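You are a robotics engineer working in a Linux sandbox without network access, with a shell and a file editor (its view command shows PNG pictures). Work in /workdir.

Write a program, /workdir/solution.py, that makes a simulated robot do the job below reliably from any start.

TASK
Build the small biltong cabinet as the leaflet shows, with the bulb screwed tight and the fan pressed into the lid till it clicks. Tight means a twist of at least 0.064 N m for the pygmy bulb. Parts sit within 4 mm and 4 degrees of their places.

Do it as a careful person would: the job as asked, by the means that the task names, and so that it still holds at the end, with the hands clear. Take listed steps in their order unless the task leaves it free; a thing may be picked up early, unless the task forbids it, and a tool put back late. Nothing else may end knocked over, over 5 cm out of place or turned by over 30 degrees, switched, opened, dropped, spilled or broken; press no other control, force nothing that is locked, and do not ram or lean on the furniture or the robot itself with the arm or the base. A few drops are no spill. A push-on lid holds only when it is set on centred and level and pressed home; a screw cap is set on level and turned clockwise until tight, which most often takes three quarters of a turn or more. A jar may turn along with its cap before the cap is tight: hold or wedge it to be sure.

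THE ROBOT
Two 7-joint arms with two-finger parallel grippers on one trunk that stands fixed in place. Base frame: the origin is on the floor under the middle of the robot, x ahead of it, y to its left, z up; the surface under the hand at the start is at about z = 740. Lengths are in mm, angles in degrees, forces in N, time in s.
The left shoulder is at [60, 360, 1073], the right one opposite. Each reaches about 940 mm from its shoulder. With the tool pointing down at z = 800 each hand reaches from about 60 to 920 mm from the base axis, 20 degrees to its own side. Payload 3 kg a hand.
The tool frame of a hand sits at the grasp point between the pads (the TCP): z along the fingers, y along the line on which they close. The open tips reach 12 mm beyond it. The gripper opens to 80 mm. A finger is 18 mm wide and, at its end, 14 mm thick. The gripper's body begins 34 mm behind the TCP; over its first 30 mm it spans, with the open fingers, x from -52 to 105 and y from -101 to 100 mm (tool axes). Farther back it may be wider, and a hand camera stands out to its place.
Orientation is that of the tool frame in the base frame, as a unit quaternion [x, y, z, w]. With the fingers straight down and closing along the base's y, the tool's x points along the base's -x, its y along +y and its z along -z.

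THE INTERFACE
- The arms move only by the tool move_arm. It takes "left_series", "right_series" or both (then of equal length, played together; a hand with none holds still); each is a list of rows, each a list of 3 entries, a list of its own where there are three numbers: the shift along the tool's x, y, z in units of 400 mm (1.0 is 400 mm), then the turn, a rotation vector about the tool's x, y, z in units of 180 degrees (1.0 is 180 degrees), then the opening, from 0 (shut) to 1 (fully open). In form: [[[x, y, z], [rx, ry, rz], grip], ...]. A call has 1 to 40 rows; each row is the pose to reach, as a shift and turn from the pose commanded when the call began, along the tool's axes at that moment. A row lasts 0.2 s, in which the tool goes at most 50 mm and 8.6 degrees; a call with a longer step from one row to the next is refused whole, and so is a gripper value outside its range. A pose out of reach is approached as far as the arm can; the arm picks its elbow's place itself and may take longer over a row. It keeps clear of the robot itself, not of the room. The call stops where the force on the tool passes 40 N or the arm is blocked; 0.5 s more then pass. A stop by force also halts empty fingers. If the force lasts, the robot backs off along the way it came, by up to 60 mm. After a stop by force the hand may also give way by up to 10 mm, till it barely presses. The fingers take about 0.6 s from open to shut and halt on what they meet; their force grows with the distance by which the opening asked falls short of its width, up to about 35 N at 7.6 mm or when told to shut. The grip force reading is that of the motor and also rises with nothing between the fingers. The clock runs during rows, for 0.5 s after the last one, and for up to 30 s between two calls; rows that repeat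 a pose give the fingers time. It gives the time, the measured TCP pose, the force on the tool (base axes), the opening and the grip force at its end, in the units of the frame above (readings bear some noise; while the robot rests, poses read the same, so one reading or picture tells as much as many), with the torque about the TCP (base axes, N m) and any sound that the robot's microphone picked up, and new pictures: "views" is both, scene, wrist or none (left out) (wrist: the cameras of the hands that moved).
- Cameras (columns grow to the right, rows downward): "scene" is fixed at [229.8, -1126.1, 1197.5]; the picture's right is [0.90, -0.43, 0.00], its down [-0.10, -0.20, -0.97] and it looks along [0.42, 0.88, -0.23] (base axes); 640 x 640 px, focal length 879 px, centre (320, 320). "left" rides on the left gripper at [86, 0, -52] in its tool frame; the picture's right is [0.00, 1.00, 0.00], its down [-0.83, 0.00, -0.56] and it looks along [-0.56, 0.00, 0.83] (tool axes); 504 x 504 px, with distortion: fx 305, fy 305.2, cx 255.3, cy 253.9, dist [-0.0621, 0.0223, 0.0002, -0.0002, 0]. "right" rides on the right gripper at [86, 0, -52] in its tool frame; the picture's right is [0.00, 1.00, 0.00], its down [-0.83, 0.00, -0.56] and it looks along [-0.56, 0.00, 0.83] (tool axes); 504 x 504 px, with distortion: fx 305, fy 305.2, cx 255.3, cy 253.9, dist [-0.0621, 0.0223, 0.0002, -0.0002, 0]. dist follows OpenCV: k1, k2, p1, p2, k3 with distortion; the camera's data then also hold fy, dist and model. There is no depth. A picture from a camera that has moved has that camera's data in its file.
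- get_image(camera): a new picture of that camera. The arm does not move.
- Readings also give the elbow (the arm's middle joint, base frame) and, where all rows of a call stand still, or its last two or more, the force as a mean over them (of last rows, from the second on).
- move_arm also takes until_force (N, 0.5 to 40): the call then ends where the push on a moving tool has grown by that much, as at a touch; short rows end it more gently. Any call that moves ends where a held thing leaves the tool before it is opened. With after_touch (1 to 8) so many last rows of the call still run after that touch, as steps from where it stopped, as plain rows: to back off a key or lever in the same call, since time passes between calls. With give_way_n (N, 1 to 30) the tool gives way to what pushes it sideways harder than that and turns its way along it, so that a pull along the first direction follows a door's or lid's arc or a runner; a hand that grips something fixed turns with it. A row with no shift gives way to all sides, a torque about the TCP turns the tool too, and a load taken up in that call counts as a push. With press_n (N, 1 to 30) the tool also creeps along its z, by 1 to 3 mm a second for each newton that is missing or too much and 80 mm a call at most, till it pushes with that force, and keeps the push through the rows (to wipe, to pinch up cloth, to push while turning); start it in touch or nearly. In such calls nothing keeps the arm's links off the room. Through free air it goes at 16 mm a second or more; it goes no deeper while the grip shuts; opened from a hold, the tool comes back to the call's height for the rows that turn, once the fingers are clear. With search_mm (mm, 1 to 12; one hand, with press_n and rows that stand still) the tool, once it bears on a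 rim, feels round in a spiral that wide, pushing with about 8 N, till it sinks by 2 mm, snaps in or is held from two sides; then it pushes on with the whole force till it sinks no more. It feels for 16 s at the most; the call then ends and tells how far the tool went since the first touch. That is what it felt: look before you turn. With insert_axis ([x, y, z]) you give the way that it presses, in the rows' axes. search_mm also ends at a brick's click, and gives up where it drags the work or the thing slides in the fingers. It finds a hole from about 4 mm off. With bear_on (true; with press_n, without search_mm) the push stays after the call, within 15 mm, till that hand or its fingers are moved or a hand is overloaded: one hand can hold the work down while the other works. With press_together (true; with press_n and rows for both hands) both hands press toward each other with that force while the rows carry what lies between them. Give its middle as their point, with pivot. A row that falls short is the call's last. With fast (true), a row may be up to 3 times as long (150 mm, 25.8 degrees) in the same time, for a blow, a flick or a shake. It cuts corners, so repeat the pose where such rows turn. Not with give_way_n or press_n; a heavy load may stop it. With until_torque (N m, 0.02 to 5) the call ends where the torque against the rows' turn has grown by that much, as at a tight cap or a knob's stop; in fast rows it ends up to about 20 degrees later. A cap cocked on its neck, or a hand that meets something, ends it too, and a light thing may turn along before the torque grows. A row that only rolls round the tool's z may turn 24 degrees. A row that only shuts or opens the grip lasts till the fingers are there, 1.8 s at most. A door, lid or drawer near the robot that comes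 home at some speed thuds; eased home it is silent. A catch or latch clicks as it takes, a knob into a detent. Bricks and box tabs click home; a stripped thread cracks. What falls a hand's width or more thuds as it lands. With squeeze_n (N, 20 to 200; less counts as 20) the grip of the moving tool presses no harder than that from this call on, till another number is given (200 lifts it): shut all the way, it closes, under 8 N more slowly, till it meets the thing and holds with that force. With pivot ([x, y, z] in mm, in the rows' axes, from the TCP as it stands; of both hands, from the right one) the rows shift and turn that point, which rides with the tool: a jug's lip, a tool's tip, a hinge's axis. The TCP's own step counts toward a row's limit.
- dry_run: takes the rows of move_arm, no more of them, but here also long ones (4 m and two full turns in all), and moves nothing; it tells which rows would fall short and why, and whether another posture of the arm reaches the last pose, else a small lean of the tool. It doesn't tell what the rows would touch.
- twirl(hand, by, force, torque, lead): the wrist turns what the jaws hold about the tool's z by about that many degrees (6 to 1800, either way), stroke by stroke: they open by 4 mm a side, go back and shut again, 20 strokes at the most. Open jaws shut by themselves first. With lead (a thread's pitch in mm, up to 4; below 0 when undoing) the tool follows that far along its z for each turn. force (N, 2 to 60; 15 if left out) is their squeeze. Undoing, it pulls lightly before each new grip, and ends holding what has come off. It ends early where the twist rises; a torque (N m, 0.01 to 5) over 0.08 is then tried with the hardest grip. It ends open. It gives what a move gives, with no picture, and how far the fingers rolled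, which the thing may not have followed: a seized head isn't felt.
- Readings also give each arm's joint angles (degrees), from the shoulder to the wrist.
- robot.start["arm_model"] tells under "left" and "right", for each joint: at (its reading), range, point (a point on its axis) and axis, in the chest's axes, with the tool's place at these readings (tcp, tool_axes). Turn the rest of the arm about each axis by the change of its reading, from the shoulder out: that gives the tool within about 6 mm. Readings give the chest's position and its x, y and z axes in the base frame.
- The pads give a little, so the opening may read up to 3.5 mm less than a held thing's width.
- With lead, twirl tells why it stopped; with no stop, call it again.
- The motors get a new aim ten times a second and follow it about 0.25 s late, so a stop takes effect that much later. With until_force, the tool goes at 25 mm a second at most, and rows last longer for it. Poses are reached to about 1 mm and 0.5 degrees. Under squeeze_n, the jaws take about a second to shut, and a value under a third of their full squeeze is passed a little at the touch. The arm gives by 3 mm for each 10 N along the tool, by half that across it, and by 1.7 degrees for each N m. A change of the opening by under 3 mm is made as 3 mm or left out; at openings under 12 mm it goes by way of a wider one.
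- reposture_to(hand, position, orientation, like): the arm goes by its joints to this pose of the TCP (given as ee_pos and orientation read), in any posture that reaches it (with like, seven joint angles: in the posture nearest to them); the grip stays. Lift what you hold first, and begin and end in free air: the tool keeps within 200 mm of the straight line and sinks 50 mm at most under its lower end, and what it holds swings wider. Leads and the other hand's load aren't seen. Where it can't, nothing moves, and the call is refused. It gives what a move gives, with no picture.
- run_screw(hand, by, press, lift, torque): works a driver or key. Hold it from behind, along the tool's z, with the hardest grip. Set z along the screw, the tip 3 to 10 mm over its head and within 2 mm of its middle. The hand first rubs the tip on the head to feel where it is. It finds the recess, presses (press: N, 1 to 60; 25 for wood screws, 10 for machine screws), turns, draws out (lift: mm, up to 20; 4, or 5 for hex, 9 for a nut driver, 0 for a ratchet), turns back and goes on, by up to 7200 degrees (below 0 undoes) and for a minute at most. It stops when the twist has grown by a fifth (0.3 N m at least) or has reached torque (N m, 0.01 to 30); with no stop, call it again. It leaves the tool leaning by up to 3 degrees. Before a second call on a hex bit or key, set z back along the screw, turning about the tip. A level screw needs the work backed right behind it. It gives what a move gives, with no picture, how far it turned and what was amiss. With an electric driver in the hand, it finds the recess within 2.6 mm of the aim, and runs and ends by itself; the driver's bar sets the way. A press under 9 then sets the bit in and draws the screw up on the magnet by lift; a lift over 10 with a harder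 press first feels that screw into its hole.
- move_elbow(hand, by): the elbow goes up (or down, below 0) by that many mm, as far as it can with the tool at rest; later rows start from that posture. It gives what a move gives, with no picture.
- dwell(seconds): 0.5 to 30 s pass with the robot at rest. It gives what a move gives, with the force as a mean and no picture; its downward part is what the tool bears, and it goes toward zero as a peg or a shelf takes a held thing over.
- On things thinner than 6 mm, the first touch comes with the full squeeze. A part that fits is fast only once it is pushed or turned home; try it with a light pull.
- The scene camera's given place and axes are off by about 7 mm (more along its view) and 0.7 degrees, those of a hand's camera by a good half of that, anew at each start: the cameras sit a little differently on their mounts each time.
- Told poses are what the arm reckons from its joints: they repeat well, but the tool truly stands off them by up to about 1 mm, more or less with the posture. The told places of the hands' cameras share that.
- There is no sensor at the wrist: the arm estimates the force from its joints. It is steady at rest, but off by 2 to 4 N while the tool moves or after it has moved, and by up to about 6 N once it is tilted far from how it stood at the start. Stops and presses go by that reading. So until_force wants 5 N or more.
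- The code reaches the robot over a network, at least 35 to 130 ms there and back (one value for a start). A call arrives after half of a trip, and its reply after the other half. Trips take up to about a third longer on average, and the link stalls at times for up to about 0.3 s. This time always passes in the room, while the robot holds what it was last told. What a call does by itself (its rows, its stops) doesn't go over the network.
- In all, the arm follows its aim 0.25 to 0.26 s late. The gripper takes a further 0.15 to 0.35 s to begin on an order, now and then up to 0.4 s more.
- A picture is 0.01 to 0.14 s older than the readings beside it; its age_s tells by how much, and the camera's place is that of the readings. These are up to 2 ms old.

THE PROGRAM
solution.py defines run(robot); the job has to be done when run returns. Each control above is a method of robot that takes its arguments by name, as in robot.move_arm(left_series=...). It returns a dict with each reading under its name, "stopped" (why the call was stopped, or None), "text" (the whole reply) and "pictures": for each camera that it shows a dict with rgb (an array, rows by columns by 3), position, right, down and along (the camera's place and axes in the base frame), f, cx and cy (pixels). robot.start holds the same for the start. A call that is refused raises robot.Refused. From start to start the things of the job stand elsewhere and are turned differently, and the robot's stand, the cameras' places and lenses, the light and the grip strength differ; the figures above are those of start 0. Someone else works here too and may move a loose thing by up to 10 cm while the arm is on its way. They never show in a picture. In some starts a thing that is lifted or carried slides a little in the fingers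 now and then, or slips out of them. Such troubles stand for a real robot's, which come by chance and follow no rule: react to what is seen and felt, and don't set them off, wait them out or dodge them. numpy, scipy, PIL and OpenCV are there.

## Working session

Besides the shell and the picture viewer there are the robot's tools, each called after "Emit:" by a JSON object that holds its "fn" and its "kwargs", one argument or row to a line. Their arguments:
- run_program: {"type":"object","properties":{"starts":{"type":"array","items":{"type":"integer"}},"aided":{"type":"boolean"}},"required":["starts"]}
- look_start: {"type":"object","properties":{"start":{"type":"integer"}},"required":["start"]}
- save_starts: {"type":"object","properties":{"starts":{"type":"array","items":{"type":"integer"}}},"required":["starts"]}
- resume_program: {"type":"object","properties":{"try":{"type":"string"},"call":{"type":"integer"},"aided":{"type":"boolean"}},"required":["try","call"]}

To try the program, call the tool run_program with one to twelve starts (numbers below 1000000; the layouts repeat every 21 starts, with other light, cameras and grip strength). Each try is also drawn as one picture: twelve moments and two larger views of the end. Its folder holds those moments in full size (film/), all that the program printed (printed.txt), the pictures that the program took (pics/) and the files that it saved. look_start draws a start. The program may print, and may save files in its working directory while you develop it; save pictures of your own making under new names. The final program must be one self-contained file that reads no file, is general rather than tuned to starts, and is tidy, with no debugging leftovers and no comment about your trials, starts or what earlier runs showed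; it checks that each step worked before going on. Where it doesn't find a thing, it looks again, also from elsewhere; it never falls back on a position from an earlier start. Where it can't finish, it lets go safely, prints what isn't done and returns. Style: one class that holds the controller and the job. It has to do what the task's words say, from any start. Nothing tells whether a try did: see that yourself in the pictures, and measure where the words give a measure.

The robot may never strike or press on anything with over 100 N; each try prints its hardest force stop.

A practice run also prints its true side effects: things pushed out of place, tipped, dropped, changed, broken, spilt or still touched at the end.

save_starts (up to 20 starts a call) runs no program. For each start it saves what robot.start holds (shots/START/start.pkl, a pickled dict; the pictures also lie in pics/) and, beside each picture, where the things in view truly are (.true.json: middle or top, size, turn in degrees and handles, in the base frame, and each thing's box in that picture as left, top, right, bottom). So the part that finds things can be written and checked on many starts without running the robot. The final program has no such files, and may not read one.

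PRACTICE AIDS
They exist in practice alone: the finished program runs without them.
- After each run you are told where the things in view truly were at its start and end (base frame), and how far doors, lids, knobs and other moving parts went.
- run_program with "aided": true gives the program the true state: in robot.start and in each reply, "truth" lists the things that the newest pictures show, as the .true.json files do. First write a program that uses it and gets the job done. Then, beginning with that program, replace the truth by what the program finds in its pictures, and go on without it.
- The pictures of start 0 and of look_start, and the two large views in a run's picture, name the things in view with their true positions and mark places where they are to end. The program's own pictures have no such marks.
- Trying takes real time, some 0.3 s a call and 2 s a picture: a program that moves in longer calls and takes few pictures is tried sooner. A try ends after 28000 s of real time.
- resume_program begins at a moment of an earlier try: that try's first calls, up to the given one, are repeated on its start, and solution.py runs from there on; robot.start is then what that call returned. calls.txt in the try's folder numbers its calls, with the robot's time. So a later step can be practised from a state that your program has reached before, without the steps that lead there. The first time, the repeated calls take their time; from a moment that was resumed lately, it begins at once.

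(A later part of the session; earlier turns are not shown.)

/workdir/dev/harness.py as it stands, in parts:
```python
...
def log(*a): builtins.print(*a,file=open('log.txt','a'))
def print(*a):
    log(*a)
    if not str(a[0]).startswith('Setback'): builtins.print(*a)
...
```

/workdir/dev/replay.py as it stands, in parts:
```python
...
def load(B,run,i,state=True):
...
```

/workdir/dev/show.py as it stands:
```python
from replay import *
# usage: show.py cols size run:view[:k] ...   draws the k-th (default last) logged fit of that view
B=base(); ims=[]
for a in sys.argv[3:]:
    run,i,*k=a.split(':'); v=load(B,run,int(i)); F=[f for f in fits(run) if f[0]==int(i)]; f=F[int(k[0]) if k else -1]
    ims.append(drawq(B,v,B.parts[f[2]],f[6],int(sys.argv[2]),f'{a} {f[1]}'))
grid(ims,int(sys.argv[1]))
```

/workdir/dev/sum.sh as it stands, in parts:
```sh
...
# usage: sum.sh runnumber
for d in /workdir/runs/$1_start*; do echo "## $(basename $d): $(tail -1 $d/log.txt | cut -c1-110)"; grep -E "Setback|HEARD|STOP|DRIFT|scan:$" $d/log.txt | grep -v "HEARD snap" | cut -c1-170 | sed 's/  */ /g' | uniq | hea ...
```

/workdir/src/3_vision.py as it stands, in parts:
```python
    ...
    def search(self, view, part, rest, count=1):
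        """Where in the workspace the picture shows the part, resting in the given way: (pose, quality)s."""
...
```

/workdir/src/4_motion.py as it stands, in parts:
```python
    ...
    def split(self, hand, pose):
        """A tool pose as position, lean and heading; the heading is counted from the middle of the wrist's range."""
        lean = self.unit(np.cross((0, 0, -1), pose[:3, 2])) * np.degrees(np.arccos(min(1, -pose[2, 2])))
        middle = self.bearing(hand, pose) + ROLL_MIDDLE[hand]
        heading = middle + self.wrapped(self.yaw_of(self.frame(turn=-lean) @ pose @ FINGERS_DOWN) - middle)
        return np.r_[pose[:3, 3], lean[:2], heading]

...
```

View /workdir/start0/pics/000_scene.png

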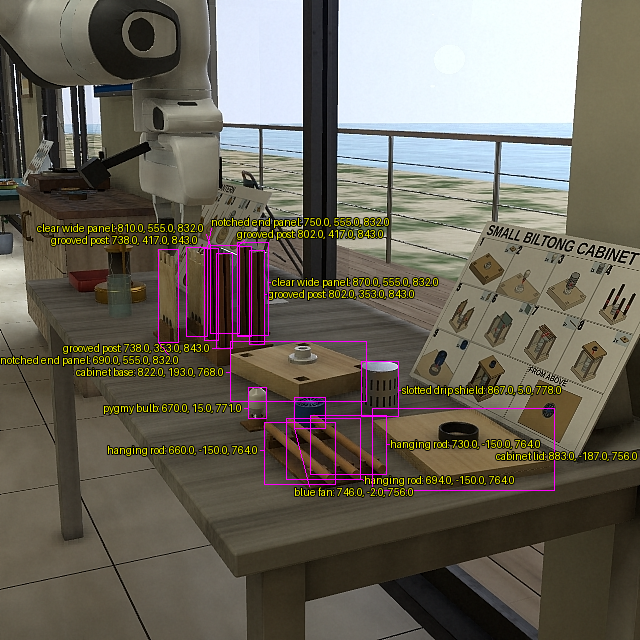

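```bash
cd /workdir/runs/025_start2; cut -c1-190 log.txt | sed 's/  */ /g' | awk '/== \[/{c++} {print}' | sed -n '/install post/,$p' | head -120
```

```text
== [138] t=346 real=500 install post
 grasp post left [733.4 418.8 918.5 -0. 0. 18.1] cost 18 over -122
 v35 fetch post q0.44 at [731.4 415.4 744.9] d [-2. -3.4 -1.1] [-0. -0. -1.7] err [-6.6 -1.6 -0.6] tilt 0 dyaw 16.4
 [147] t=364 jaws 0 -> 21.0 [730.9 414.8 917.9]
 v36 see_load post q 0.68 0.77 0.76 d [ 5.4 -0.2 0.4] [ 0.2 -0.4 0. ] err [-2.2 0.6 -1. ] tilt 1 dyaw 10.1
 v36 see_cabinet base q0.91 at [598.4 159.3 739.5] d [-0.8 0.8 -0.3] [-0. 0. -0.1] err [-0.6 -0.7 0. ] tilt 0 dyaw 0.2
 lined up in 4 [0.09, 0.04, 32.75] [0.24, -0.06, -0.13]
 sink to 18.5 F7: 25.0 True [0.6 0.1] [-1.5, 0.5, 0.1]
 v37 see_load post q 0.78 0.79 0.42 d [ 0.6 0. -0.1] [-0.1 0.2 -0. ] err [-2.5 0. -0.5] tilt 1 dyaw 9.1
 v37 see_cabinet base q0.92 at [598.5 159.3 739.7] d [ 0.1 -0. -0.1] [-0. -0. -0.] err [-0.5 -0.7 0.2] tilt 0 dyaw 0.2
 lined up in 2 [-0.2, 0.19, 33.14] [-0.05, 0.13, 0.24]
 sink to 18.5 F7: 24.7 True [-0.5 -0.5] [0.5, -0.2, -0.3]
 v38 see_load post q 0.79 0.79 0.46 d [ 0.5 0. -0.1] [-0. 0.2 -0. ] err [-1.5 0.6 -0.4] tilt 1 dyaw 8.4
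 v38 see_cabinet base q0.92 at [598.4 159.4 739.7] d [-0.1 0.1 -0.1] [-0. 0. -0.] err [-0.6 -0.6 0.2] tilt 0 dyaw 0.2
 lined up in 4 [-0.15, 0.37, 32.82] [-0.18, 0.19, 0.11]
 sink to 18.5 F7: 24.6 True [0.8 0.3] [-2.1, -1.2, -2.4]
 v39 see_load post q 0.78 0.79 0.44 d [ 0.8 0.1 -0.4] [-0. 0.3 -0. ] err [-1.5 0.6 -1.6] tilt 1 dyaw 8.3
 v39 see_cabinet base q0.91 at [598.4 159.3 739.6] d [-0. -0.1 -0.2] [-0. 0. 0.] err [-0.6 -0.7 0.1] tilt 0 dyaw 0.2
 lined up in 2 [-0.33, 0.34, 32.75] [0.16, -0.0, 0.06]
 sink to 18.5 F7: 23.9 True [-0.6 0.5] [0.0, 0.1, -0.5]
 v40 see_load post q 0.81 0.81 0.47 d [ 0.6 0. -0.4] [-0. 0.1 -0. ] err [-1.1 0.4 -2. ] tilt 0 dyaw 7.3
 v40 see_cabinet base q0.91 at [598.5 159.4 739.7] d [ 0. 0.1 -0.1] [-0. -0. 0.] err [-0.5 -0.6 0.2] tilt 0 dyaw 0.2
 lined up in 4 [-0.02, 0.01, 32.89] [0.14, 0.24, 0.02]
 sink to 18.5 F7: 22.2 True [-0. 0.7] [-1.2, 1.0, -1.9]
 v41 see_load post q 0.83 0.64 0.52 d [ 0.8 0.1 -0.2] [-0. -0.1 -0. ] err [ 0.6 0.4 -1.6] tilt 1 dyaw 6.3
 v41 see_cabinet base q0.91 at [598.6 159.2 739.6] d [ 0.1 -0.2 -0.1] [-0. -0. -0.] err [-0.4 -0.8 0.1] tilt 0 dyaw 0.2
 lined up in 5 [0.28, 0.32, 32.21] [0.1, 0.24, 0.17]
 sink to 18.5 F7: 23.4 True [ 0.6 -0.3] [-1.9, -0.5, -1.1]
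 v42 see_load post q 0.86 0.66 0.56 d [ 0.8 0.1 -0.3] [-0.1 0.2 -0. ] err [ 0.7 0.2 -2.3] tilt 1 dyaw 5.3
 v42 see_cabinet base q0.91 at [598.6 159.3 739.7] d [ 0. 0. -0.1] [-0. 0. 0.1] err [-0.4 -0.7 0.2] tilt 0 dyaw 0.3
 lined up in 2 [0.08, -0.09, 32.7] [-0.09, -0.09, -0.03]
 sink to 18.5 F7: 23.1 True [1.9 0.2] [-1.6, 1.0, -1.7]
 v43 see_load post q 0.89 0.69 0.48 d [ 0.6 0.1 -0.4] [-0. 0.2 0. ] err [ 1. 0.1 -2.5] tilt 0 dyaw 5.3
 v43 see_cabinet base q0.91 at [598.4 159.4 739.7] d [-0.2 0.2 -0.1] [-0. -0. -0.1] err [-0.6 -0.6 0.2] tilt 0 dyaw 0.2
 lined up in 8 [0.17, 0.0, 32.99] [-0.13, 0.15, 0.02]
 sink to 18.5 F7: 22.7 True [-0.8 -0.3] [-1.7, -2.1, -1.8]
 v44 see_load post q 0.87 0.68 0.42 d [-0.1 -0. -0.4] [-0. 0.2 -0. ] err [ 1.1 0. -2.8] tilt 0 dyaw 4.2
 v44 see_cabinet base q0.90 at [598.3 159.1 739.4] d [-0. -0.3 -0.4] [-0. -0. 0.] err [-0.7 -0.9 -0.1] tilt 0 dyaw 0.2
 lined up in 5 [-0.39, 0.2, 32.13] [0.09, -0.26, -0.02]
 sink to 18.5 F7: 22.2 True [0.2 1.9] [-0.2, 0.3, -1.7]
 v45 see_load post q 0.88 0.67 0.67 d [-0.1 -0.1 -0.5] [ 0. 0.2 -0.1] err [ 1.2 0.5 -3.6] tilt 0 dyaw 3.1
 v45 see_cabinet base q0.88 at [598.4 159.4 739.8] d [0. 0.3 0. ] [-0. -0. -0.1] err [-0.6 -0.6 0.3] tilt 0 dyaw 0.2
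 lined up in 2 [0.34, -0.15, 32.53] [0.1, 0.03, -0.01]
 sink to 18.5 F7: 21.6 True [ 0.5 -1.3] [-2.0, -0.4, -0.3]
 sink to 12.0 F8: 21.6 True [ 0.6 -1.3] [-1.4, -0.1, -0.9]
 sink to 12.0 F12: 21.6 True [ 1. -2.1] [-1.3, 0.6, -1.3]
 [230] t=494 DRIFT post [ 3.2 0.9 -0.7] tilt 1 at [656.0, 72.0, 873.0] tcp [648.7 71.2 946.3] w 19.9
 sink to 12.0 F18: 21.6 True [ 1.4 -2. ] [-1.5, 1.7, 0.1]
 [231] t=495 jaws 44 -> 43.9 [647.8 71.5 946.2]
 v46 examine post q0.22 at [657.4 73.6 749.2] d [ 0.3 0.1 -0.6] [-0.8 -0.1 0.7] err [-111.7 1. 78.7] tilt 101 dyaw -1.2
 v47 examine post q0.03 at [656.4 73.2 745.4] d [-0.7 -0.4 -4.4] [ 0.1 -0.3 0.2] err [-113.1 -1. 74.9] tilt 101 dyaw -1.7
 v48 examine post q0.18 at [656.1 71.2 759.2] d [-1. -2.3 9.4] [0.8 0.4 0.6] err [-112.1 -4.1 88.7] tilt 101 dyaw -1.2
Setback: the post is not where it was put.
 grasp post left [736.6 352. 918.5 -0. 0. 0.7] cost 17 over -121
 v49 fetch post q0.66 at [738.3 352.6 744.7] d [ 1.7 0.6 -1.3] [-0. -0. -0.7] err [ 0.3 -0.4 -0.8] tilt 0 dyaw -0.0
 [245] t=518 jaws 0 -> 19.9 [738.8 352.4 919.1]
 v50 see_load post q 0.8 0.8 0.8 d [-0.2 0. -1.6] [-0.1 0.3 0.1] err [ 0.4 -0.7 -1.3] tilt 0 dyaw 0.3
 v50 see_cabinet base q0.91 at [598.4 159.1 739.6] d [ 0. -0.3 -0.2] [-0. 0. 0.1] err [-0.6 -0.9 0.1] tilt 0 dyaw 0.2
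 lined up in 6 [-0.15, -0.2, 32.66] [-0.29, -0.13, 0.07]
 sink to 18.5 F7: 18.3 False [-0.2 -0.2] [-1.4, -0.2, -2.4]
 sink to -9.0 F8: -0.7 True [ 0.4 -0.1] [-1.3, 1.7, -1.0]
 [259] t=542 jaws 44 -> 43.9 [657.5 73.7 923.1]
 v51 examine post q0.83 at [657.8 73.5 748.9] d [ 0.5 0.1 -0.9] [ 0. -0.1 -0.2] err [-0.4 -0.5 -1.6] tilt 0 dyaw 0.1
== [262] t=545 real=651 clear_site 150
== [262] t=545 real=651 install post
 grasp post left [792.2 414.1 918.5 -0. 0. 0.1] cost 17 over -64
 v52 fetch post q0.62 at [802.6 416.6 744.5] d [10.4 2.5 -1.5] [-0. -0. -0.2] err [ 0.6 -0.4 -1. ] tilt 0 dyaw -0.1
 [270] t=559 jaws 0 -> 19.9 [802.5 416.6 919. ]
 v53 see_load post q 0.7 0.7 0.7 d [-0.9 -0. -1.5] [-0.1 0.1 0. ] err [ 0.2 0.1 -0.8] tilt 0 dyaw 0.3
 v53 see_cabinet base q0.85 at [598.9 159.2 739.7] d [ 0.5 0.1 -0.1] [ 0. -0. 0.] err [-0.1 -0.8 0.2] tilt 0 dyaw 0.3
 lined up in 3 [-0.34, 0.11, 32.67] [-0.21, 0.11, 0.07]
 sink to 18.5 F7: 18.4 False [-0.2 -0.2] [-1.5, 2.2, -1.7]
 sink to -9.0 F8: -0.8 True [ 0.4 -0.2] [-3.9, -0.5, 0.8]
 [282] t=579 jaws 44 -> 43.9 [661.6 243.9 923. ]
 v54 examine post q0.73 at [660.4 243.5 748.3] d [ 0.5 0.1 -1.5] [ 0. 0. -0.5] err [ 0.5 -0.6 -2.2] tilt 0 dyaw -0.2
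== [285] t=582 real=682 clear_site 150
== [285] t=582 real=682 install post
 grasp post left [800.4 351.9 918.5 -0. 0. 0.7] cost 0 over -57
 v55 fetch post q0.67 at [802.6 352.5 744.8] d [ 2.1 0.7 -1.2] [-0. -0. -0.5] err [ 0.6 -0.5 -0.7] tilt 0 dyaw 0.2
 [292] t=594 jaws 0 -> 19.9 [802.2 352.3 918.4]
 v56 see_load post q 0.8 0.8 0.8 d [ 0.2 0. -0.7] [-0. -0. 0.1] err [ 0.1 0.3 -0.9] tilt 0 dyaw 0.4
 v56 see_cabinet base q0.70 at [598.8 159.5 739.8] d [-0.1 0.3 0.1] [ 0. -0. -0.] err [-0.2 -0.5 0.3] tilt 0 dyaw 0.2
 lined up in 4 [0.09, 0.07, 32.62] [0.21, 0.13, 0.24]
 sink to 18.5 F7: 18.5 False [-0. -0.1] [-3.4, -0.5, -2.0]
 sink to -9.0 F8: -0.6 True [-0.1 0.2] [-1.2, -1.0, -0.8]
 [305] t=618 jaws 44 -> 43.9 [538. 75.5 922.4]
 v57 examine post q0.85 at [538.1 75.3 748.4] d [-0. -0.4 -1.4] [-0.2 -0. -0. ] err [ 0.8 0.2 -1.1] tilt 0 dyaw 0.2
== [308] t=620 real=716 clear_site 150
== [308] t=620 real=716 install post
 v62 scan:
 v67 scan:
 v70 scan:
Setback: no post is to be seen.
 v75 scan:
 v80 scan:
 v83 scan:
Setback: no post is to be seen.
 v88 scan:
 v93 scan:
 v96 scan:
Setback: no post is to be seen.
 v101 scan:
 v106 scan:
 v109 scan:
Setback: no post is to be seen.
 v114 scan:
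 v119 scan:
 v122 scan:
Setback: no post is to be seen.
Stopped, as no post is to be seen. Not done: post, end panel, end panel, clear panel, clear panel, rod, rod, rod, lid, fan.
```

```bash
cd /workdir/runs/025_start11; grep -n "== \[" log.txt; cut -c1-190 log.txt | sed 's/  */ /g' | tail -130 | head -90
```

```text
4:== [18] t=26 real=283 clear_site 40
5:== [18] t=26 real=283 place_base ()
13:== [36] t=91 real=324 calibrate left
16:== [54] t=112 real=341 calibrate right
19:== [73] t=141 real=360 install bulb
33:== [96] t=274 real=455 install shield
45:== [116] t=310 real=479 clear_site 150
53:== [136] t=347 real=503 install post
64:== [157] t=385 real=534 clear_site 150
65:== [157] t=385 real=534 install post
76:== [178] t=419 real=562 clear_site 150
77:== [178] t=419 real=562 install post
88:== [201] t=457 real=596 clear_site 150
89:== [201] t=457 real=596 install post
 mount right [0.18, 5.99, -2.27] [0.01, 0.65, -0.16] cab [596.9 161. 739.5] -0.21
== [73] t=141 real=360 install bulb
 grasp bulb right [670.6 15.9 786. -0. -0. 70. ] cost 4 over -78
 v25 fetch bulb q0.81 at [669.7 15.4 743.7] d [-0.9 -0.4 -0.3] [-0. 0. -0.] err [-0.3 0.4 0.2] tilt 0
 [80] t=155 jaws 0 -> 26.1 [670.3 15.1 786.7]
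 v26 see_load bulb q 0.58 0.58 0.58 d [-0. -0. -0.9] [ 0. -0.2 0. ] err [-0.2 0.2 -0.6] tilt 1
 v26 see_cabinet base q0.85 at [597. 161.2 739.2] d [ 0.1 0.2 -0.2] [ 0. 0. -0.] err [-0. 1.2 -0.3] tilt 0 dyaw -0.2
 lined up in 2 [-0.02, -0.31, 19.44] [0.09, 0.01, 0.36]
 sink to 6.0 F7: 7.9 False [-0.4 -0.4] [-0.6, -3.2, 4.5]
 sink to -1.5 F8: 7.9 True [-0.4 -0.4] [0.4, -1.5, 1.4]
 twirl 720.0 [596.6, 159.4, 829.4] 
 twirl 352.0 [596.8, 159.0, 827.0] t rose to the torque asked for
 twirl 2.0 [596.5, 158.1, 827.1] t rose to the torque asked for
 [93] t=271 jaws 48 -> 48.4 [596.6 158.1 827.1]
 v27 examine bulb q0.62 at [596.8 159.7 782.9] d [ 0.5 -1.4 -1. ] [ 0. 0.1 -0. ] err [-0.2 0.6 -0.6] tilt 0
== [96] t=274 real=455 install shield
 grasp shield right [856.4 13.5 803. 21. -36.4 210. ] cost 22 over -14
 v28 fetch shield q0.84 at [855.4 16. 741.1] d [-1. 2.5 1.1] [ 0. -0. -0.] err [0.4 1. 1.6] tilt 0
 v29 close_in shield q0.80 at [855.7 15.7 740.9] d [ 0.3 -0.3 0.9] [ 0. -0. -0.] err [0.7 0.7 1.4] tilt 0
 [104] t=291 jaws 0 -> 56.2 [855.4 16.2 803.7]
 v30 see_load shield q 0.91 0.91 0.91 d [ 0.3 -0. 0.2] [-0. -0. -0.] err [-0.2 0.5 0.5] tilt 0
 v30 see_cabinet base q0.87 at [597. 160.1 739.6] d [ 0. -1.1 0.1] [ 0. -0. -0.4] err [0. 1.1 0.1] tilt 0 dyaw 0.4
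 lined up in 2 [0.25, 0.53, 12.75] [-0.21, 0.13, 0.24]
 sink to -0.5 F7: 2.2 False [-0. 0.2] [-1.3, -1.3, 5.3]
 sink to -9.0 F8: 2.1 True [0.1 0.4] [0.2, -2.7, 0.0]
 [113] t=307 jaws 80 -> 80.0 [597.3 160.6 838.9]
 v31 examine shield q0.91 at [597.3 160.6 776.3] d [0.4 0.4 2.3] [-0. 0.1 -0. ] err [0.4 0.6 1.8] tilt 0
== [116] t=310 real=479 clear_site 150
 grasp fan right [746.4 19.2 769. 1.5 -2.6 30. ] cost 2 over -19
 v32 fetch fan q0.79 at [745.4 21.5 738.6] d [-1. 2.3 -1.4] [-0. -0. -0.] err [ 0.4 1.5 -1.4] tilt 0
 v33 close_in fan q0.72 at [746.5 21.4 739.1] d [ 1. -0.1 -0.9] [0. 0. 0.] err [ 1.5 1.4 -0.9] tilt 0
 [125] t=329 jaws 0 -> 44.9 [745.3 21.5 769.5]
 v34 see_load fan q 0.73 0.73 0.73 d [ 1.2 0.1 -2.4] [ 0. 1.5 -0. ] err [ 1.4 0.5 -2.2] tilt 1
 sink to -10.0 F7: -1.3 True [-0.3 0.8] [0.4, -0.2, -0.2]
 [134] t=344 jaws 66 -> 65.9 [ 558.2 -150.4 770. ]
== [136] t=347 real=503 install post
 grasp post left [738.7 353.5 918.5 0. -0. -0.4] cost 17 over -119
 v35 fetch post q0.70 at [738.6 353.7 744.9] d [-0.1 0.3 -1.1] [ 0. -0. 0.5] err [ 0.6 0.7 -0.6] tilt 0 dyaw 0.1
 [144] t=364 jaws 0 -> 19.9 [738.3 354.1 917.5]
 v36 see_load post q 0.7 0.7 0.7 d [ 1.1 -0.1 -0.4] [0. 0.2 0. ] err [ 1.2 0.3 -1.1] tilt 0 dyaw -0.5
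 v36 see_cabinet base q0.91 at [598. 159.4 739.8] d [ 0.9 -0.7 0.3] [-0. 0. 0.1] err [1. 0.4 0.3] tilt 0 dyaw 0.5
 lined up in 2 [-0.12, 0.29, 32.94] [0.04, 0.22, 0.07]
 sink to 18.5 F7: 18.4 False [0.6 0.1] [-0.1, 0.0, 1.2]
 sink to -9.0 F8: -0.7 True [1.4 0.6] [0.6, -0.1, 0.5]
 [154] t=382 jaws 44 -> 44.1 [656.7 73.7 921.7]
 v37 examine post q0.87 at [658. 74.2 748.2] d [ 0.8 0.4 -1.3] [ 0.1 -0. -0. ] err [ 1.9 0. -2.3] tilt 0 dyaw 0.5
== [157] t=385 real=534 clear_site 150
== [157] t=385 real=534 install post
 grasp post left [738.7 417.5 918.5 0. -0. 0.2] cost 17 over -117
 v38 fetch post q0.64 at [739.1 417.5 744.3] d [ 0.5 0.1 -1.7] [ 0. -0. -0.3] err [ 1.1 0.5 -1.2] tilt 0 dyaw -0.1
 [164] t=398 jaws 0 -> 19.9 [739.1 417.3 918.7]
 v39 see_load post q 0.53 0.51 0.51 d [ 0.6 -0.1 -1.2] [0.2 0.6 0.2] err [ 1.4 0.6 -1. ] tilt 0 dyaw -0.2
 v39 see_cabinet base q0.87 at [598.3 159.4 739.6] d [0.3 0.1 0.1] [ 0. -0. -0.] err [1.3 0.4 0.1] tilt 0 dyaw 0.4
 lined up in 3 [0.04, -0.27, 32.88] [0.13, -0.1, -0.18]
 sink to 18.5 F7: 17.5 False [-0.6 0.2] [0.6, 0.9, 1.5]
 sink to -9.0 F8: -0.4 True [-0.4 -0.2] [0.0, 0.0, 2.5]
 [175] t=416 jaws 44 -> 44.1 [657.8 243.4 922.9]
 v40 examine post q0.74 at [659.8 243.8 747.9] d [ 0.7 -0. -1.6] [ 0. 0. -0.3] err [ 1.8 0.7 -1.6] tilt 0 dyaw 0.1
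== [178] t=419 real=562 clear_site 150
== [178] t=419 real=562 install post
 grasp post left [802.6 353.2 918.5 -0. 0. 0.4] cost 17 over -55
 v41 fetch post q0.67 at [803.2 353.6 744. ] d [ 0.6 0.5 -2. ] [ 0. -0. -0.7] err [ 1.2 0.6 -1.5] tilt 0 dyaw -0.4
 [185] t=431 jaws 0 -> 19.9 [803.5 353.4 918.7]
 v42 see_load post q 0.58 0.58 0.58 d [-0.2 -0.1 -1.5] [-0. 0.4 0. ] err [ 1.9 0.2 -0.8] tilt 0 dyaw -0.5
 v42 see_cabinet base q0.74 at [598. 159.1 740.3] d [-0.3 -0.3 0.8] [ 0. -0. 0.1] err [1. 0.1 0.8] tilt 0 dyaw 0.5
 lined up in 3 [0.11, -0.33, 32.7] [-0.04, -0.05, 0.07]
 sink to 18.5 F7: 18.2 False [-0.1 -0.1] [0.5, 0.8, -0.1]
 sink to -9.0 F8: -0.3 True [ 0.5 -0.4] [0.2, 0.2, -0.2]
 [198] t=454 jaws 44 -> 44.1 [537.3 74.6 923.1]
 v43 examine post q0.85 at [538.4 74.3 748.5] d [ 1.1 -0.3 -1. ] [ 0. -0.2 0.1] err [ 2.1 -0.8 -2. ] tilt 0 dyaw -0.4
== [201] t=457 real=596 clear_site 150
== [201] t=457 real=596 install post
 grasp post left [804.1 415.9 918.5 0. -0. 23.1] cost 2 over -52
 v44 fetch post q0.37 at [797.7 416.2 748. ] d [-6.4 0.3 2. ] [ 0. 0. -3.8] err [-4.3 -0.8 2.5] tilt 0 dyaw 19.3
 [209] t=472 jaws 0 -> 21.8 [797.3 415.5 918.2]
 v45 see_load post q 0.4 0.46 0.52 d [ 6.1 -0. -1.8] [ 0.5 -0.8 -0. ] err [-0.1 1.2 -0.8] tilt 1 dyaw 10.5
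 v45 see_cabinet base q0.74 at [598.4 159.3 740.3] d [0.4 0.2 0.8] [-0. -0. -0.2] err [1.4 0.3 0.8] tilt 0 dyaw 0.4
 lined up in 3 [0.08, 0.16, 32.55] [0.14, 0.01, 0.18]
 sink to 18.5 F7: 24.4 True [ 0.5 -0. ] [-0.5, 0.6, 3.1]
 v46 see_load post q 0.54 0.57 0.57 d [ 0.6 -0. -0.2] [-0.1 0.1 -0. ] err [ 1. 1. -1.6] tilt 2 dyaw 10.5
 v46 see_cabinet base q0.73 at [598.5 159.4 739.9] d [0.1 0.1 0.4] [-0. -0. 0.] err [1.5 0.4 0.4] tilt 0 dyaw 0.4
 lined up in 3 [0.29, -0.07, 32.39] [0.02, 0.03, -0.44]
 sink to 18.5 F7: 24.2 True [-0.1 0.5] [0.9, -0.7, 0.0]
 v47 see_load post q 0.56 0.59 0.58 d [ 1.1 0.1 -0.2] [-0.1 0.5 0. ] err [ 0.8 1. -1.3] tilt 2 dyaw 10.0
 v47 see_cabinet base q0.75 at [598.3 159.3 740.3] d [-0.2 -0.1 0.8] [-0. -0. -0.] err [1.3 0.3 0.8] tilt 0 dyaw 0.3
 lined up in 4 [-0.16, 0.14, 32.93] [-0.35, 0.18, 0.19]
 sink to 18.5 F7: 23.7 True [ 0.8 -0.2] [-0.4, -0.1, 1.4]
 v48 see_load post q 0.59 0.59 0.59 d [ 0.9 0. -0.3] [-0.1 0.3 0. ] err [ 1.5 0.8 -2.4] tilt 2 dyaw 8.5
 v48 see_cabinet base q0.72 at [598.1 159.3 740.1] d [-0.2 0. 0.6] [-0. 0. 0.] err [1.1 0.3 0.6] tilt 0 dyaw 0.4
 lined up in 7 [-0.13, -0.11, 32.52] [0.02, -0.19, 0.16]
```

```bash
cd /workdir/runs/025_start5; cut -c1-200 log.txt | sed 's/  */ /g' | sed -n '/install shield/,/clear_site/p' | head -50; echo ......;  cut -c1-200 log.txt | sed 's/  */ /g' | sed -n '/install rod/,$p' | head -70
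```

```text
== [97] t=289 real=456 install shield
 grasp shield right [844.6 17.9 803. 18. -31.2 210. ] cost 18 over -16
 v28 fetch shield q0.62 at [844.5 19. 741.8] d [-0.1 1. 1.8] [ 0. -0. -0.] err [ 0.5 -0. 2.3] tilt 0
 v29 close_in shield q0.68 at [844.7 18.8 741.4] d [ 0.2 -0.1 1.4] [-0. 0. 0.] err [ 0.7 -0.2 1.9] tilt 0
 [105] t=305 jaws 0 -> 56.0 [844.9 19.2 803.3]
 [108] t=310 HEARD thud
 [108] t=310 STOP stopped in row 4 (right hand): the held thing left the tool; the commanded pose is now the measured one [764.8, 64.4, 936.8] 38.1
 [108] t=310 DRIFT shield [-59. 50.1 123.8] tilt 0 at [813.0, 36.0, 778.0] tcp [764.8 64.4 936.8] w 38.1
Setback: the hand met something on its way.
 [109] t=312 DRIFT shield [-33.7 -80.4 -24.4] tilt 0 at [813.0, 36.0, 778.0] tcp [844. 18.3 937. ] w 1.0
Setback: the shield slipped out of the fingers.
 grasp shield right [844.5 19. 803. 18. -31.2 210. ] cost 18 over -16
 v30 fetch shield q0.13 at [859.3 4.6 739.9] d [ 14.8 -14.4 -0.1] [0. 0. 0.] err [ 46.3 -31.4 0.4] tilt 0
 v30 scan: shield(814,37,740)
 grasp shield right [814.2 36.5 803. 12. -20.8 210. ] cost 12 over -15
 v31 fetch shield q0.69 at [814.3 36. 741.7] d [ 0.2 -0.6 1.7] [-0. 0. -0.] err [ 1.3 -0. 2.2] tilt 0
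 v32 close_in shield q0.42 at [814.6 36.6 741.4] d [0.3 0.7 1.4] [-0. 0. -0.] err [1.6 0.6 1.9] tilt 0
 [121] t=331 jaws 0 -> 56.0 [814.8 36. 802.9]
 [122] t=332 STOP stopped in row 5 (right hand): the held thing left the tool; the commanded pose is now the measured one [814.5, 36.5, 843.3] 44.1
Setback: the hand met something on its way.
 [123] t=334 DRIFT shield [-3.8 -0.1 9.4] tilt 0 at [820.0, 29.0, 778.0] tcp [814.4 36.3 853.4] w 3.5
Setback: the shield slipped out of the fingers.
 grasp shield right [814.3 36. 803. 12. -20.8 210. ] cost 12 over -15
 v33 fetch shield q0.66 at [820.6 28.5 741.6] d [ 6.3 -7.5 1.6] [-0. 0. -0.] err [ 0.6 -0.5 2.1] tilt 0
 v34 close_in shield q0.53 at [820.5 28.7 741.3] d [-0.1 0.2 1.3] [-0. 0. -0.] err [ 0.5 -0.3 1.8] tilt 0
 [132] t=348 jaws 0 -> 56.3 [820.6 28.3 803.3]
 v35 see_load shield q 0.8 0.79 0.79 d [-0.7 0. 2.1] [ 0. -1.1 0. ] err [ 0.7 -0.6 0.9] tilt 1
 v35 see_cabinet base q0.89 at [599. 159.6 739.9] d [ 0.5 -0.8 0.1] [-0. 0. -0.4] err [ 1. -0.4 0.4] tilt 0 dyaw 0.0
 lined up in 3 [0.35, 0.54, 14.09] [0.13, 0.01, 0.15]
 sink to -0.5 F7: 1.7 False [0.7 0.9] [-1.3, 0.7, 6.6]
 sink to -9.0 F8: 1.7 True [0.7 0.9] [0.6, 1.5, 0.9]
 [142] t=366 jaws 80 -> 80.1 [598.9 158.9 836.9]
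 v36 examine shield q0.87 at [598.4 159.6 776.4] d [-0.6 0.1 2.1] [ 0.1 0.2 -0. ] err [ 0.5 -0.5 1.9] tilt 0
== [145] t=369 real=511 clear_site 150
......
== [351] t=764 real=853 install rod
 grasp rod right [ 660.2 -170. 766.5 0. -0. 89.7] cost 23 over -161
 v69 fetch rod q0.69 at [ 660.4 -150.2 763.8] d [ 0.1 -0.2 -0.2] [-0. 0. 0.1] err [ 0.4 -0.2 -0.2] tilt 9 dyaw -0.2
 [359] t=783 jaws 0 -> 10.8 [ 660.3 -170.1 766.5]
 v70 see_load rod q 0.54 0.6 0.56 d [ 0.1 0.1 -0.7] [ 0. -2. -0.1] err [ 0.4 -0.9 0.1] tilt 9 dyaw 0.3
 v70 see_cabinet frame q0.66 at [598.5 159.7 739.9] d [ 0.3 -0.4 0. ] [-0. -0. 0.] 
 v70 between_supports end panel q0.55 at [596. 74.6 774.8] d [-1.1 -0.2 -0. ] [ 0. -0. 0.] err [-0. -0.4 -0.2] tilt 0 dyaw 0.1
 v70 between_supports end panel q0.51 at [599.4 244.6 774.8] d [-0.4 -0.1 -0. ] [ 0. -0. -0.] err [ 0.4 -0.4 -0.2] tilt 0 dyaw 0.1
 lined up in 3 [-0.07, 0.02, 29.16] [0.06, 0.24, -0.07]
 sink to 15.0 F7: 15.3 False [0.3 0.1] [0.9, 1.7, -0.1]
 sink to -9.0 F8: -0.3 True [ 0.2 -0.3] [-0.3, 1.1, 0.3]
 [370] t=804 jaws 18 -> 17.8 [628.4 139.3 930.4]
 v71 examine rod q0.57 at [629. 159.3 927.4] d [ 0.2 -0.3 -0.4] [ 0. 0. -0.1] err [ 1. -0.7 -0.6] tilt 9 dyaw -0.3
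== [373] t=807 real=883 install rod
 grasp rod right [ 694.5 -170.7 766.5 0. 0. 89.8] cost 19 over -129
 v72 fetch rod q0.66 at [ 694.2 -149.9 763.3] d [-0.4 0.8 -0.7] [0. 0. 0.1] err [ 0.2 0.1 -0.7] tilt 9 dyaw -0.1
 [379] t=819 jaws 0 -> 10.8 [ 694.4 -170. 766. ]
 v73 see_load rod q 0.27 0.37 0.37 d [ 3.7 0.1 -0.2] [-0. -6.2 0.2] err [ 0.4 4.4 12.1] tilt 14 dyaw 0.3
 v73 see_cabinet frame q0.61 at [598.4 160.2 740.3] d [-0. 0.5 0.5] [ 0. -0. -0.] 
 v73 between_supports end panel q0.40 at [596.3 75. 774.8] d [-0.7 -0.3 0. ] [ 0. -0. 0.] err [ 0.3 0. -0.2] tilt 0 dyaw 0.0
 v73 between_supports end panel q0.47 at [599.7 245.9 774.8] d [-0.2 0.6 0. ] [-0. 0. -0.] err [ 0.7 0.9 -0.2] tilt 0 dyaw 0.0
 lined up in 3 [0.27, -0.29, 30.44] [-0.06, -0.18, -0.03]
 [387] t=835 DRIFT rod [-1.4 -0.5 -4.7] tilt 10 at [598.0, 156.0, 935.0] tcp [597.6 136.9 945.7] w 10.8
 sink to 15.0 F7: 14.8 False [0.2 0. ] [0.3, 0.2, 2.0]
 sink to -9.0 F8: 6.0 True [ 0.5 -0.5] [0.2, 1.3, 0.7]
 sink to -9.0 F12: 5.9 True [ 1.2 -0.4] [0.3, 0.1, 0.0]
 sink to -9.0 F18: 5.7 True [ 1.3 -0.4] [1.6, 0.6, 0.6]
 [392] t=844 jaws 18 -> 17.8 [598.1 138. 936.6]
 v74 examine rod q0.67 at [598.8 156.1 927.4] d [-4.3 -0.9 -0.4] [ 0. 0.9 -0.3] err [ 0.8 -0.9 -0.6] tilt 9 dyaw -0.5
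 v75 examine rod q0.55 at [598.9 156.1 928.2] d [-4.3 -1. 0.4] [ 0. -0.1 -0.3] err [ 0.9 -0.9 0.2] tilt 9 dyaw -0.4
 v76 examine rod q0.72 at [598.9 156.5 927.4] d [-3.9 -0.9 -0.4] [ 0. 0.2 -0.3] err [ 0.9 -0.5 -0.6] tilt 9 dyaw -0.4
Setback: the rod doesn't sit right.
 no grasp rod [598.9 156.5 927.4]
Setback: the rod can't be reached.
 grasp rod right [ 730.8 -178.7 766.5 0. -0. 89.9] cost 7 over -97
 v77 fetch rod q0.64 at [ 730.4 -150.1 763.2] d [-0.4 8.6 -0.8] [-0. 0. 0.] err [ 0.4 -0.1 -0.8] tilt 9 dyaw -0.1
 [407] t=870 jaws 0 -> 10.8 [ 730.5 -169.6 765.9]
 v78 see_load rod q 0.43 0.42 0.45 d [-2.2 -0. 0.9] [ 0. 0.7 -0.3] err [-0.2 -1.5 0.4] tilt 9 dyaw -0.3
 v78 see_cabinet frame q0.52 at [597.9 160. 739.4] d [-0.5 -0.3 -0.4] [-0. 0. 0.1] 
 v78 between_supports end panel q0.57 at [596.1 74.5 774.8] d [-0.5 -0.5 -0. ] [ 0. -0. -0.] err [ 0.1 -0.5 -0.2] tilt 0 dyaw 0.1
 v78 between_supports end panel q0.56 at [600. 248.7 774.8] d [0.7 3.8 0. ] [-0. 0. -0.] err [ 1. 1.7 -0.2] tilt 1 dyaw 0.1
 lined up in 3 [0.88, -0.05, 28.96] [-0.15, -0.11, -0.1]
 sink to 15.0 F7: 14.5 False [0.5 0.1] [1.3, 0.9, 0.7]
 sink to -9.0 F8: 12.7 True [ 0.9 -0.1] [1.1, 1.1, 1.5]
 sink to -9.0 F12: 12.5 True [ 1. -0.1] [0.2, 0.8, -0.4]
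 sink to -9.0 F18: 12.5 True [ 1.3 -0.3] [1.2, 0.4, 0.2]
 [422] t=896 jaws 18 -> 17.8 [597.5 143.9 941.1]
 v79 examine rod q0.64 at [598.5 163.6 938.7] d [ 2. -0.4 10.8] [ 0. -0.3 -0. ] err [ 0.5 -0.4 -1.3] tilt 9 dyaw -0.3
 v80 examine rod q0.53 at [598.2 164.4 937.4] d [ 2.8 -0.1 9.5] [-0. -0.4 -0.1] err [ 0.2 0.4 -2.6] tilt 9 dyaw -0.4
 v81 examine rod q0.66 at [598.6 163.7 939.1] d [ 2.1 -0.6 11.3] [ 0. -0. 0.1] err [ 0.6 -0.3 -0.9] tilt 9 dyaw -0.2
Setback: the rod doesn't sit right.
 no grasp rod [598.6 163.7 939.1]
Setback: the rod can't be reached.
 v86 scan:
 v91 scan:
 v94 scan:
Setback: no rod is to be seen.
Stopped, as no rod is to be seen. Not done: rod, rod, lid, fan.
```

```bash
cd /workdir/runs/025_start3; cut -c1-200 log.txt | sed 's/  */ /g' | sed -n '/install shield/,$p' | head -24; cd ../025_start6; echo ....;  cut -c1-200 log.txt | sed 's/  */ /g' | sed -n '/install shield/,$p' | head -34
```

```text
== [96] t=276 real=459 install shield
 grasp shield right [834.1 5.2 803. 13.5 -23.4 210. ] cost 14 over -17
 v28 fetch shield q0.86 at [836.4 6.7 741.7] d [2.3 1.4 1.7] [-0. 0. -0.] err [-0.6 1.7 2.2] tilt 0
 v29 close_in shield q0.81 at [836.2 6.6 741.4] d [-0.1 -0.1 1.4] [ 0. 0. -0.] err [-0.8 1.6 1.9] tilt 0
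 [105] t=294 jaws 0 -> 56.5 [836.3 7.2 804.1]
 [106] t=295 STOP stopped in row 5 (right hand): the held thing left the tool; the commanded pose is now the measured one [836.0, 7.2, 844.2] 50.4
Setback: the hand met something on its way.
 v30 see_load shield q 0.04 0.2 0.08 d [-0. 0. -0.] [-0. -0. -0.] err [-0.9 2. 41.3] tilt 0
Setback: the shield is askew in the fingers.
 v31 see_load shield q 0.18 0.29 0.14 d [-0. 0. -0.] [-0. -0. -0.] err [-1. 2.3 42.6] tilt 0
Setback: the shield is askew in the fingers.
 v32 see_load shield q 0.25 0.17 0.08 d [-0. 0. -0.] [-0. -0. -0.] err [-1. 2.1 41.4] tilt 0
Setback: the shield is askew in the fingers.
 v33 see_load shield q 0.08 0.13 0.27 d [-0. 0. -0.] [-0. -0. -0.] err [-0.9 2.2 41.3] tilt 0
Setback: the shield is askew in the fingers.
Stopped, as the shield is askew in the fingers. Not done: shield, post, post, post, post, end panel, end panel, clear panel, clear panel, rod, rod, rod, lid, fan.
....
== [96] t=277 real=449 install shield
 grasp shield right [871.2 -28.1 803. 13.3 -36.6 200. ] cost 20 over -14
 v28 fetch shield q0.86 at [873.4 -28.4 741.4] d [ 2.2 -0.3 1.4] [ 0. -0. -0.] err [0.4 0.6 1.9] tilt 0
 v29 close_in shield q0.79 at [873.1 -28.2 741.2] d [-0.3 0.2 1.2] [-0. 0. -0.] err [0.1 0.8 1.7] tilt 0
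 [105] t=296 jaws 0 -> 56.0 [873.6 -28.5 802.7]
 v30 see_load shield q 0.9 0.9 0.9 d [ 0.4 -0.1 1.5] [ 0. 0. -0.] err [-0.4 0.4 0.9] tilt 1
 v30 see_cabinet base q0.89 at [604.3 157.8 739.8] d [1.2 0.5 0.1] [-0. -0. 0.] err [ 0.3 -0.2 0.3] tilt 0 dyaw 0.1
 lined up in 2 [-0.77, -0.05, 13.81] [0.33, 0.06, -0.03]
 sink to -0.5 F7: 2.1 False [-0.4 -0.5] [-2.4, -1.4, 5.7]
 sink to -9.0 F8: 2.0 True [-0.4 -0.4] [-2.7, -0.8, 1.5]
 [114] t=311 jaws 80 -> 80.0 [604.6 157.2 837.7]
 v31 examine shield q0.88 at [603.8 157.2 776.1] d [-0.7 -0.4 1.9] [ 0.1 0.1 -0. ] err [-0.2 0.2 1.6] tilt 0
== [117] t=314 real=477 clear_site 150
 grasp fan right [786.3 -18.6 769. 3. -5.2 30. ] cost 7 over -10
 v32 fetch fan q0.77 at [789.5 -22.3 738.7] d [ 3.2 -3.7 -1.3] [-0. 0. -0.] err [ 0.5 0.7 -1.3] tilt 0
 v33 close_in fan q0.65 at [789.4 -22.6 739.1] d [-0.1 -0.3 -0.9] [-0. 0. -0.] err [ 0.4 0.4 -0.9] tilt 0
 [127] t=334 jaws 0 -> 44.6 [788.9 -22. 768.2]
 [130] t=339 STOP stopped in row 7 (right hand): the held thing left the tool; the commanded pose is now the measured one [622.8, -116.5, 823.6] 0.0
 [130] t=339 DRIFT fan [-49.9 8.6 31.7] tilt 10 at [668.0, -88.0, 785.0] tcp [ 622.8 -116.5 823.6] w 0.0
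Setback: the fan slipped out of the fingers.
 grasp fan right [789.5 -22.3 769. 2.1 -5.6 20. ] cost 9 over -9
 v34 fetch fan q0.00 at [790.1 -22. 740. ] d [ 0.6 0.3 -0. ] [ 0. -0. -0.] err [122.1 66. -29. ] tilt 10
 v34 scan:
 v39 scan:
 v44 scan:
 v47 scan:
Setback: no fan is to be seen.
 v52 scan:
 v57 scan:
 v60 scan:
Setback: no fan is to be seen.
 v65 scan:
 v70 scan:
 v73 scan:
```

```bash
cd /workdir/runs; grep -H -E "DRIFT|left the tool|slipped" 02[2-5]*/log.txt | cut -c1-200 | sed 's/  */ /g; s/\/log.txt//; s/the commanded pose is now the measured one//' | head -60; echo; python3 - <<'E'
import re,glob
for f in sorted(glob.glob('02[2-5]*/log.txt')):
    for l in open(f):
        m=re.search(r'see_load (.*?) q.* d \[(.*?)\] \[(.*?)\] err \[(.*?)\]',l)
        if m:
            d=[float(x) for x in m[2].split()]; e=[float(x) for x in m[4].split()]
            if max(map(abs,d))>3 and m[1]!='base' or max(map(abs,e))>4 : print(f[:-8],re.sub(' +',' ',l.strip())[:150])
E
```

```text
024_start10: [39] t=96 DRIFT base [ 0.2 -0.5 3.4] tilt 0 at [596.0, 161.0, 805.0] tcp [598.1 159.9 837.3] w 26.6
024_start2: [27] t=75 STOP stopped in row 5 (left hand): the held thing left the tool;  [751.2, 204.0, 836.4] 14.2
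024_start2:Setback: the base slipped out of the fingers.
025_start10: [31] t=81 DRIFT base [-0.3 0.5 4. ] tilt 0 at [598.0, 159.0, 783.0] tcp [596.9 160.4 816.4] w 26.6
025_start11: [296] t=602 DRIFT post [4. 0.6 0.2] tilt 1 at [796.0, 414.0, 868.0] tcp [788.7 412. 942.3] w 19.9
025_start2: [230] t=494 DRIFT post [ 3.2 0.9 -0.7] tilt 1 at [656.0, 72.0, 873.0] tcp [648.7 71.2 946.3] w 19.9
025_start3: [106] t=295 STOP stopped in row 5 (right hand): the held thing left the tool;  [836.0, 7.2, 844.2] 50.4
025_start5: [34] t=89 DRIFT base [-0.2 -0.6 3.2] tilt 0 at [598.0, 160.0, 768.0] tcp [598.9 160.2 799.4] w 27.6
025_start5: [108] t=310 STOP stopped in row 4 (right hand): the held thing left the tool;  [764.8, 64.4, 936.8] 38.1
025_start5: [108] t=310 DRIFT shield [-59. 50.1 123.8] tilt 0 at [813.0, 36.0, 778.0] tcp [764.8 64.4 936.8] w 38.1
025_start5: [109] t=312 DRIFT shield [-33.7 -80.4 -24.4] tilt 0 at [813.0, 36.0, 778.0] tcp [844. 18.3 937. ] w 1.0
025_start5:Setback: the shield slipped out of the fingers.
025_start5: [122] t=332 STOP stopped in row 5 (right hand): the held thing left the tool;  [814.5, 36.5, 843.3] 44.1
025_start5: [123] t=334 DRIFT shield [-3.8 -0.1 9.4] tilt 0 at [820.0, 29.0, 778.0] tcp [814.4 36.3 853.4] w 3.5
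025_start5:Setback: the shield slipped out of the fingers.
025_start5: [214] t=491 STOP stopped in row 5 (left hand): the held thing left the tool;  [802.9, 352.4, 958.7] 0.0
025_start5:Setback: the post slipped out of the fingers.
025_start5: [387] t=835 DRIFT rod [-1.4 -0.5 -4.7] tilt 10 at [598.0, 156.0, 935.0] tcp [597.6 136.9 945.7] w 10.8
025_start6: [28] t=78 DRIFT base [-0.1 0.5 4.8] tilt 1 at [599.0, 161.0, 802.0] tcp [598.2 160.5 836.9] w 26.4
025_start6: [130] t=339 STOP stopped in row 7 (right hand): the held thing left the tool;  [622.8, -116.5, 823.6] 0.0
025_start6: [130] t=339 DRIFT fan [-49.9 8.6 31.7] tilt 10 at [668.0, -88.0, 785.0] tcp [ 622.8 -116.5 823.6] w 0.0
025_start6:Setback: the fan slipped out of the fingers.

025_start11 v45 see_load post q 0.4 0.46 0.52 d [ 6.1 -0. -1.8] [ 0.5 -0.8 -0. ] err [-0.1 1.2 -0.8] tilt 1 dyaw 10.5
025_start2 v36 see_load post q 0.68 0.77 0.76 d [ 5.4 -0.2 0.4] [ 0.2 -0.4 0. ] err [-2.2 0.6 -1. ] tilt 1 dyaw 10.1
025_start3 v30 see_load shield q 0.04 0.2 0.08 d [-0. 0. -0.] [-0. -0. -0.] err [-0.9 2. 41.3] tilt 0
025_start3 v31 see_load shield q 0.18 0.29 0.14 d [-0. 0. -0.] [-0. -0. -0.] err [-1. 2.3 42.6] tilt 0
025_start3 v32 see_load shield q 0.25 0.17 0.08 d [-0. 0. -0.] [-0. -0. -0.] err [-1. 2.1 41.4] tilt 0
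025_start3 v33 see_load shield q 0.08 0.13 0.27 d [-0. 0. -0.] [-0. -0. -0.] err [-0.9 2.2 41.3] tilt 0
025_start5 v73 see_load rod q 0.27 0.37 0.37 d [ 3.7 0.1 -0.2] [-0. -6.2 0.2] err [ 0.4 4.4 12.1] tilt 14 dyaw 0.3
025_start6 v8 see_load base q 0.37 0.43 0.39 d [-3.8 1. -4.5] [0.4 1.5 7.5] err [-5.1 1.7 1.9] tilt 1 dyaw -0.5
```

```bash
cd /workdir/dev; cat replay.py; python3 - <<'E'
import pickle,numpy as np
np.set_printoptions(precision=1,suppress=True)
for i in (70,73):
    v=pickle.load(open(f'/workdir/runs/025_start5/v{i:03d}.pkl','rb'))
    T=v['tool']
    for t in v['truth']:
        if t['name']=='hanging rod' and t['centre'][2]>950: print(t, np.linalg.inv(T)@np.r_[t['centre'],1], T[:3,3])
E
python3 show.py 2 504 025_start5:70:0 025_start5:73:2
```

```text
from t1 import *
def base():
    st=pickle.load(open('/workdir/shots/0/start.pkl','rb')); return CabinetBuilder(fake(st))
def load(B,run,i,state=True):
    d=pickle.load(open(f'/workdir/runs/{run}/v{i:03d}.pkl','rb')); v=NS(**d)
    v.rgb=cv2.imread(f'/workdir/runs/{run}/v{i:03d}.png')[:,:,::-1].astype(np.float32)
    logs=np.log(cv2.GaussianBlur(v.rgb,(0,0),1.0)+4); v.chroma=logs[...,:2]-logs[...,1:]-v.grey
    B.mount_error=d['mount_error']; B.width=d['width']; B.tool[v.hand]=v.tool; v.gripper=B.own_boxes(v.hand)
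    if state:
        B.loose=[(B.parts[n],P) for n,P in d['loose']]; B.built=[(B.parts[n],P) for n,P in d['built']]; B.cabinet=d['cabinet']
        B.load=d['load'] and NS(**dict(d['load'],part=B.parts[d['load']['part']]))
    return v
def fits(run):
    f=open(f'/workdir/runs/{run}/fits.pkl','rb'); out=[]
    while True:
        try: out.append(pickle.load(f))
        except EOFError: return out
def draw(B,v,items,size=504,crop=False,txt=''):
    im=v.rgb.astype(np.uint8).copy(); U=[]
    for part,pose in items:
        P,a,_=B.outline(v,B.moved(pose,part.shape),B.screens(v,part,pose)); U.append(B.project(v,P))
    A=np.concatenate(U) if U else np.zeros((0,2)); c=np.array([252,252.]); r=252
    if crop and len(A): c=(A.min(0)+A.max(0))/2; r=min(252,np.ptp(A,axis=0).max()/2+20)
    k=size/(2*r); im=cv2.warpAffine(im,np.array([[k,0,size/2-k*c[0]],[0,k,size/2-k*c[1]]]),(size,size),flags=cv2.INTER_CUBIC)
    for n,u in enumerate(U):
        for p in (u-c)*k+size/2: cv2.circle(im,(int(p[0]*16),int(p[1]*16)),12,[(0,255,0),(255,0,255),(0,255,255)][n%3],-1,cv2.LINE_AA,4)
    cv2.putText(im,txt,(4,14),0,0.45,(255,255,0),1); return im
def grid(ims,cols,out='/tmp/m.png'):
    ims=list(ims)
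    while len(ims)%cols: ims.append(np.zeros_like(ims[0]))
    cv2.imwrite(out,np.vstack([np.hstack(ims[i:i+cols]) for i in range(0,len(ims),cols)])[:,:,::-1])
def drawq(B,v,part,pose,size=600,txt=''):
    P,a,_=B.outline(v,B.moved(pose,part.shape),B.screens(v,part,pose)); U=B.project(v,P)
    L=B.widened(B.edge_maps(v,part),1); k=np.rint(np.arctan2(a[:,1],a[:,0])*16/2/np.pi).astype(int)%16
    q=L[k,np.rint(U[:,1]).astype(int),np.rint(U[:,0]).astype(int)]
    c=(U.min(0)+U.max(0))/2 if len(U) else np.array([252,252.]); r=min(252,np.ptp(U,axis=0).max()/2+20) if len(U) else 252; z=size/(2*r)
    im=cv2.warpAffine(v.rgb.astype(np.uint8),np.array([[z,0,size/2-z*c[0]],[0,z,size/2-z*c[1]]]),(size,size),flags=cv2.INTER_CUBIC)
    for p,s in zip((U-c)*z+size/2,q): cv2.circle(im,(int(p[0]*16),int(p[1]*16)),24,(int(255*(1-s)),int(255*s),0 if s>0.3 else 255),-1,cv2.LINE_AA,4)
    cv2.putText(im,txt+' %.2f'%q.mean(),(4,14),0,0.45,(255,255,0),1); return im
{'name': 'hanging rod', 'centre': [628.0, 161.0, 1046.0], 'size': [200.0, 12.0, 12.0], 'yaw': -91.0, 'tilt': 9, 'foot_top_z': [1038.0, 1054.0]} [-21.    0.5   2.6   1. ] [ 628.3  140.  1048.7]
{'name': 'hanging rod', 'centre': [598.0, 160.0, 1038.0], 'size': [200.0, 12.0, 12.0], 'yaw': -91.0, 'tilt': 14, 'foot_top_z': [1011.0, 1064.0]} [-19.4   0.5  12.6   1. ] [ 598.3  140.5 1050.5]
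```

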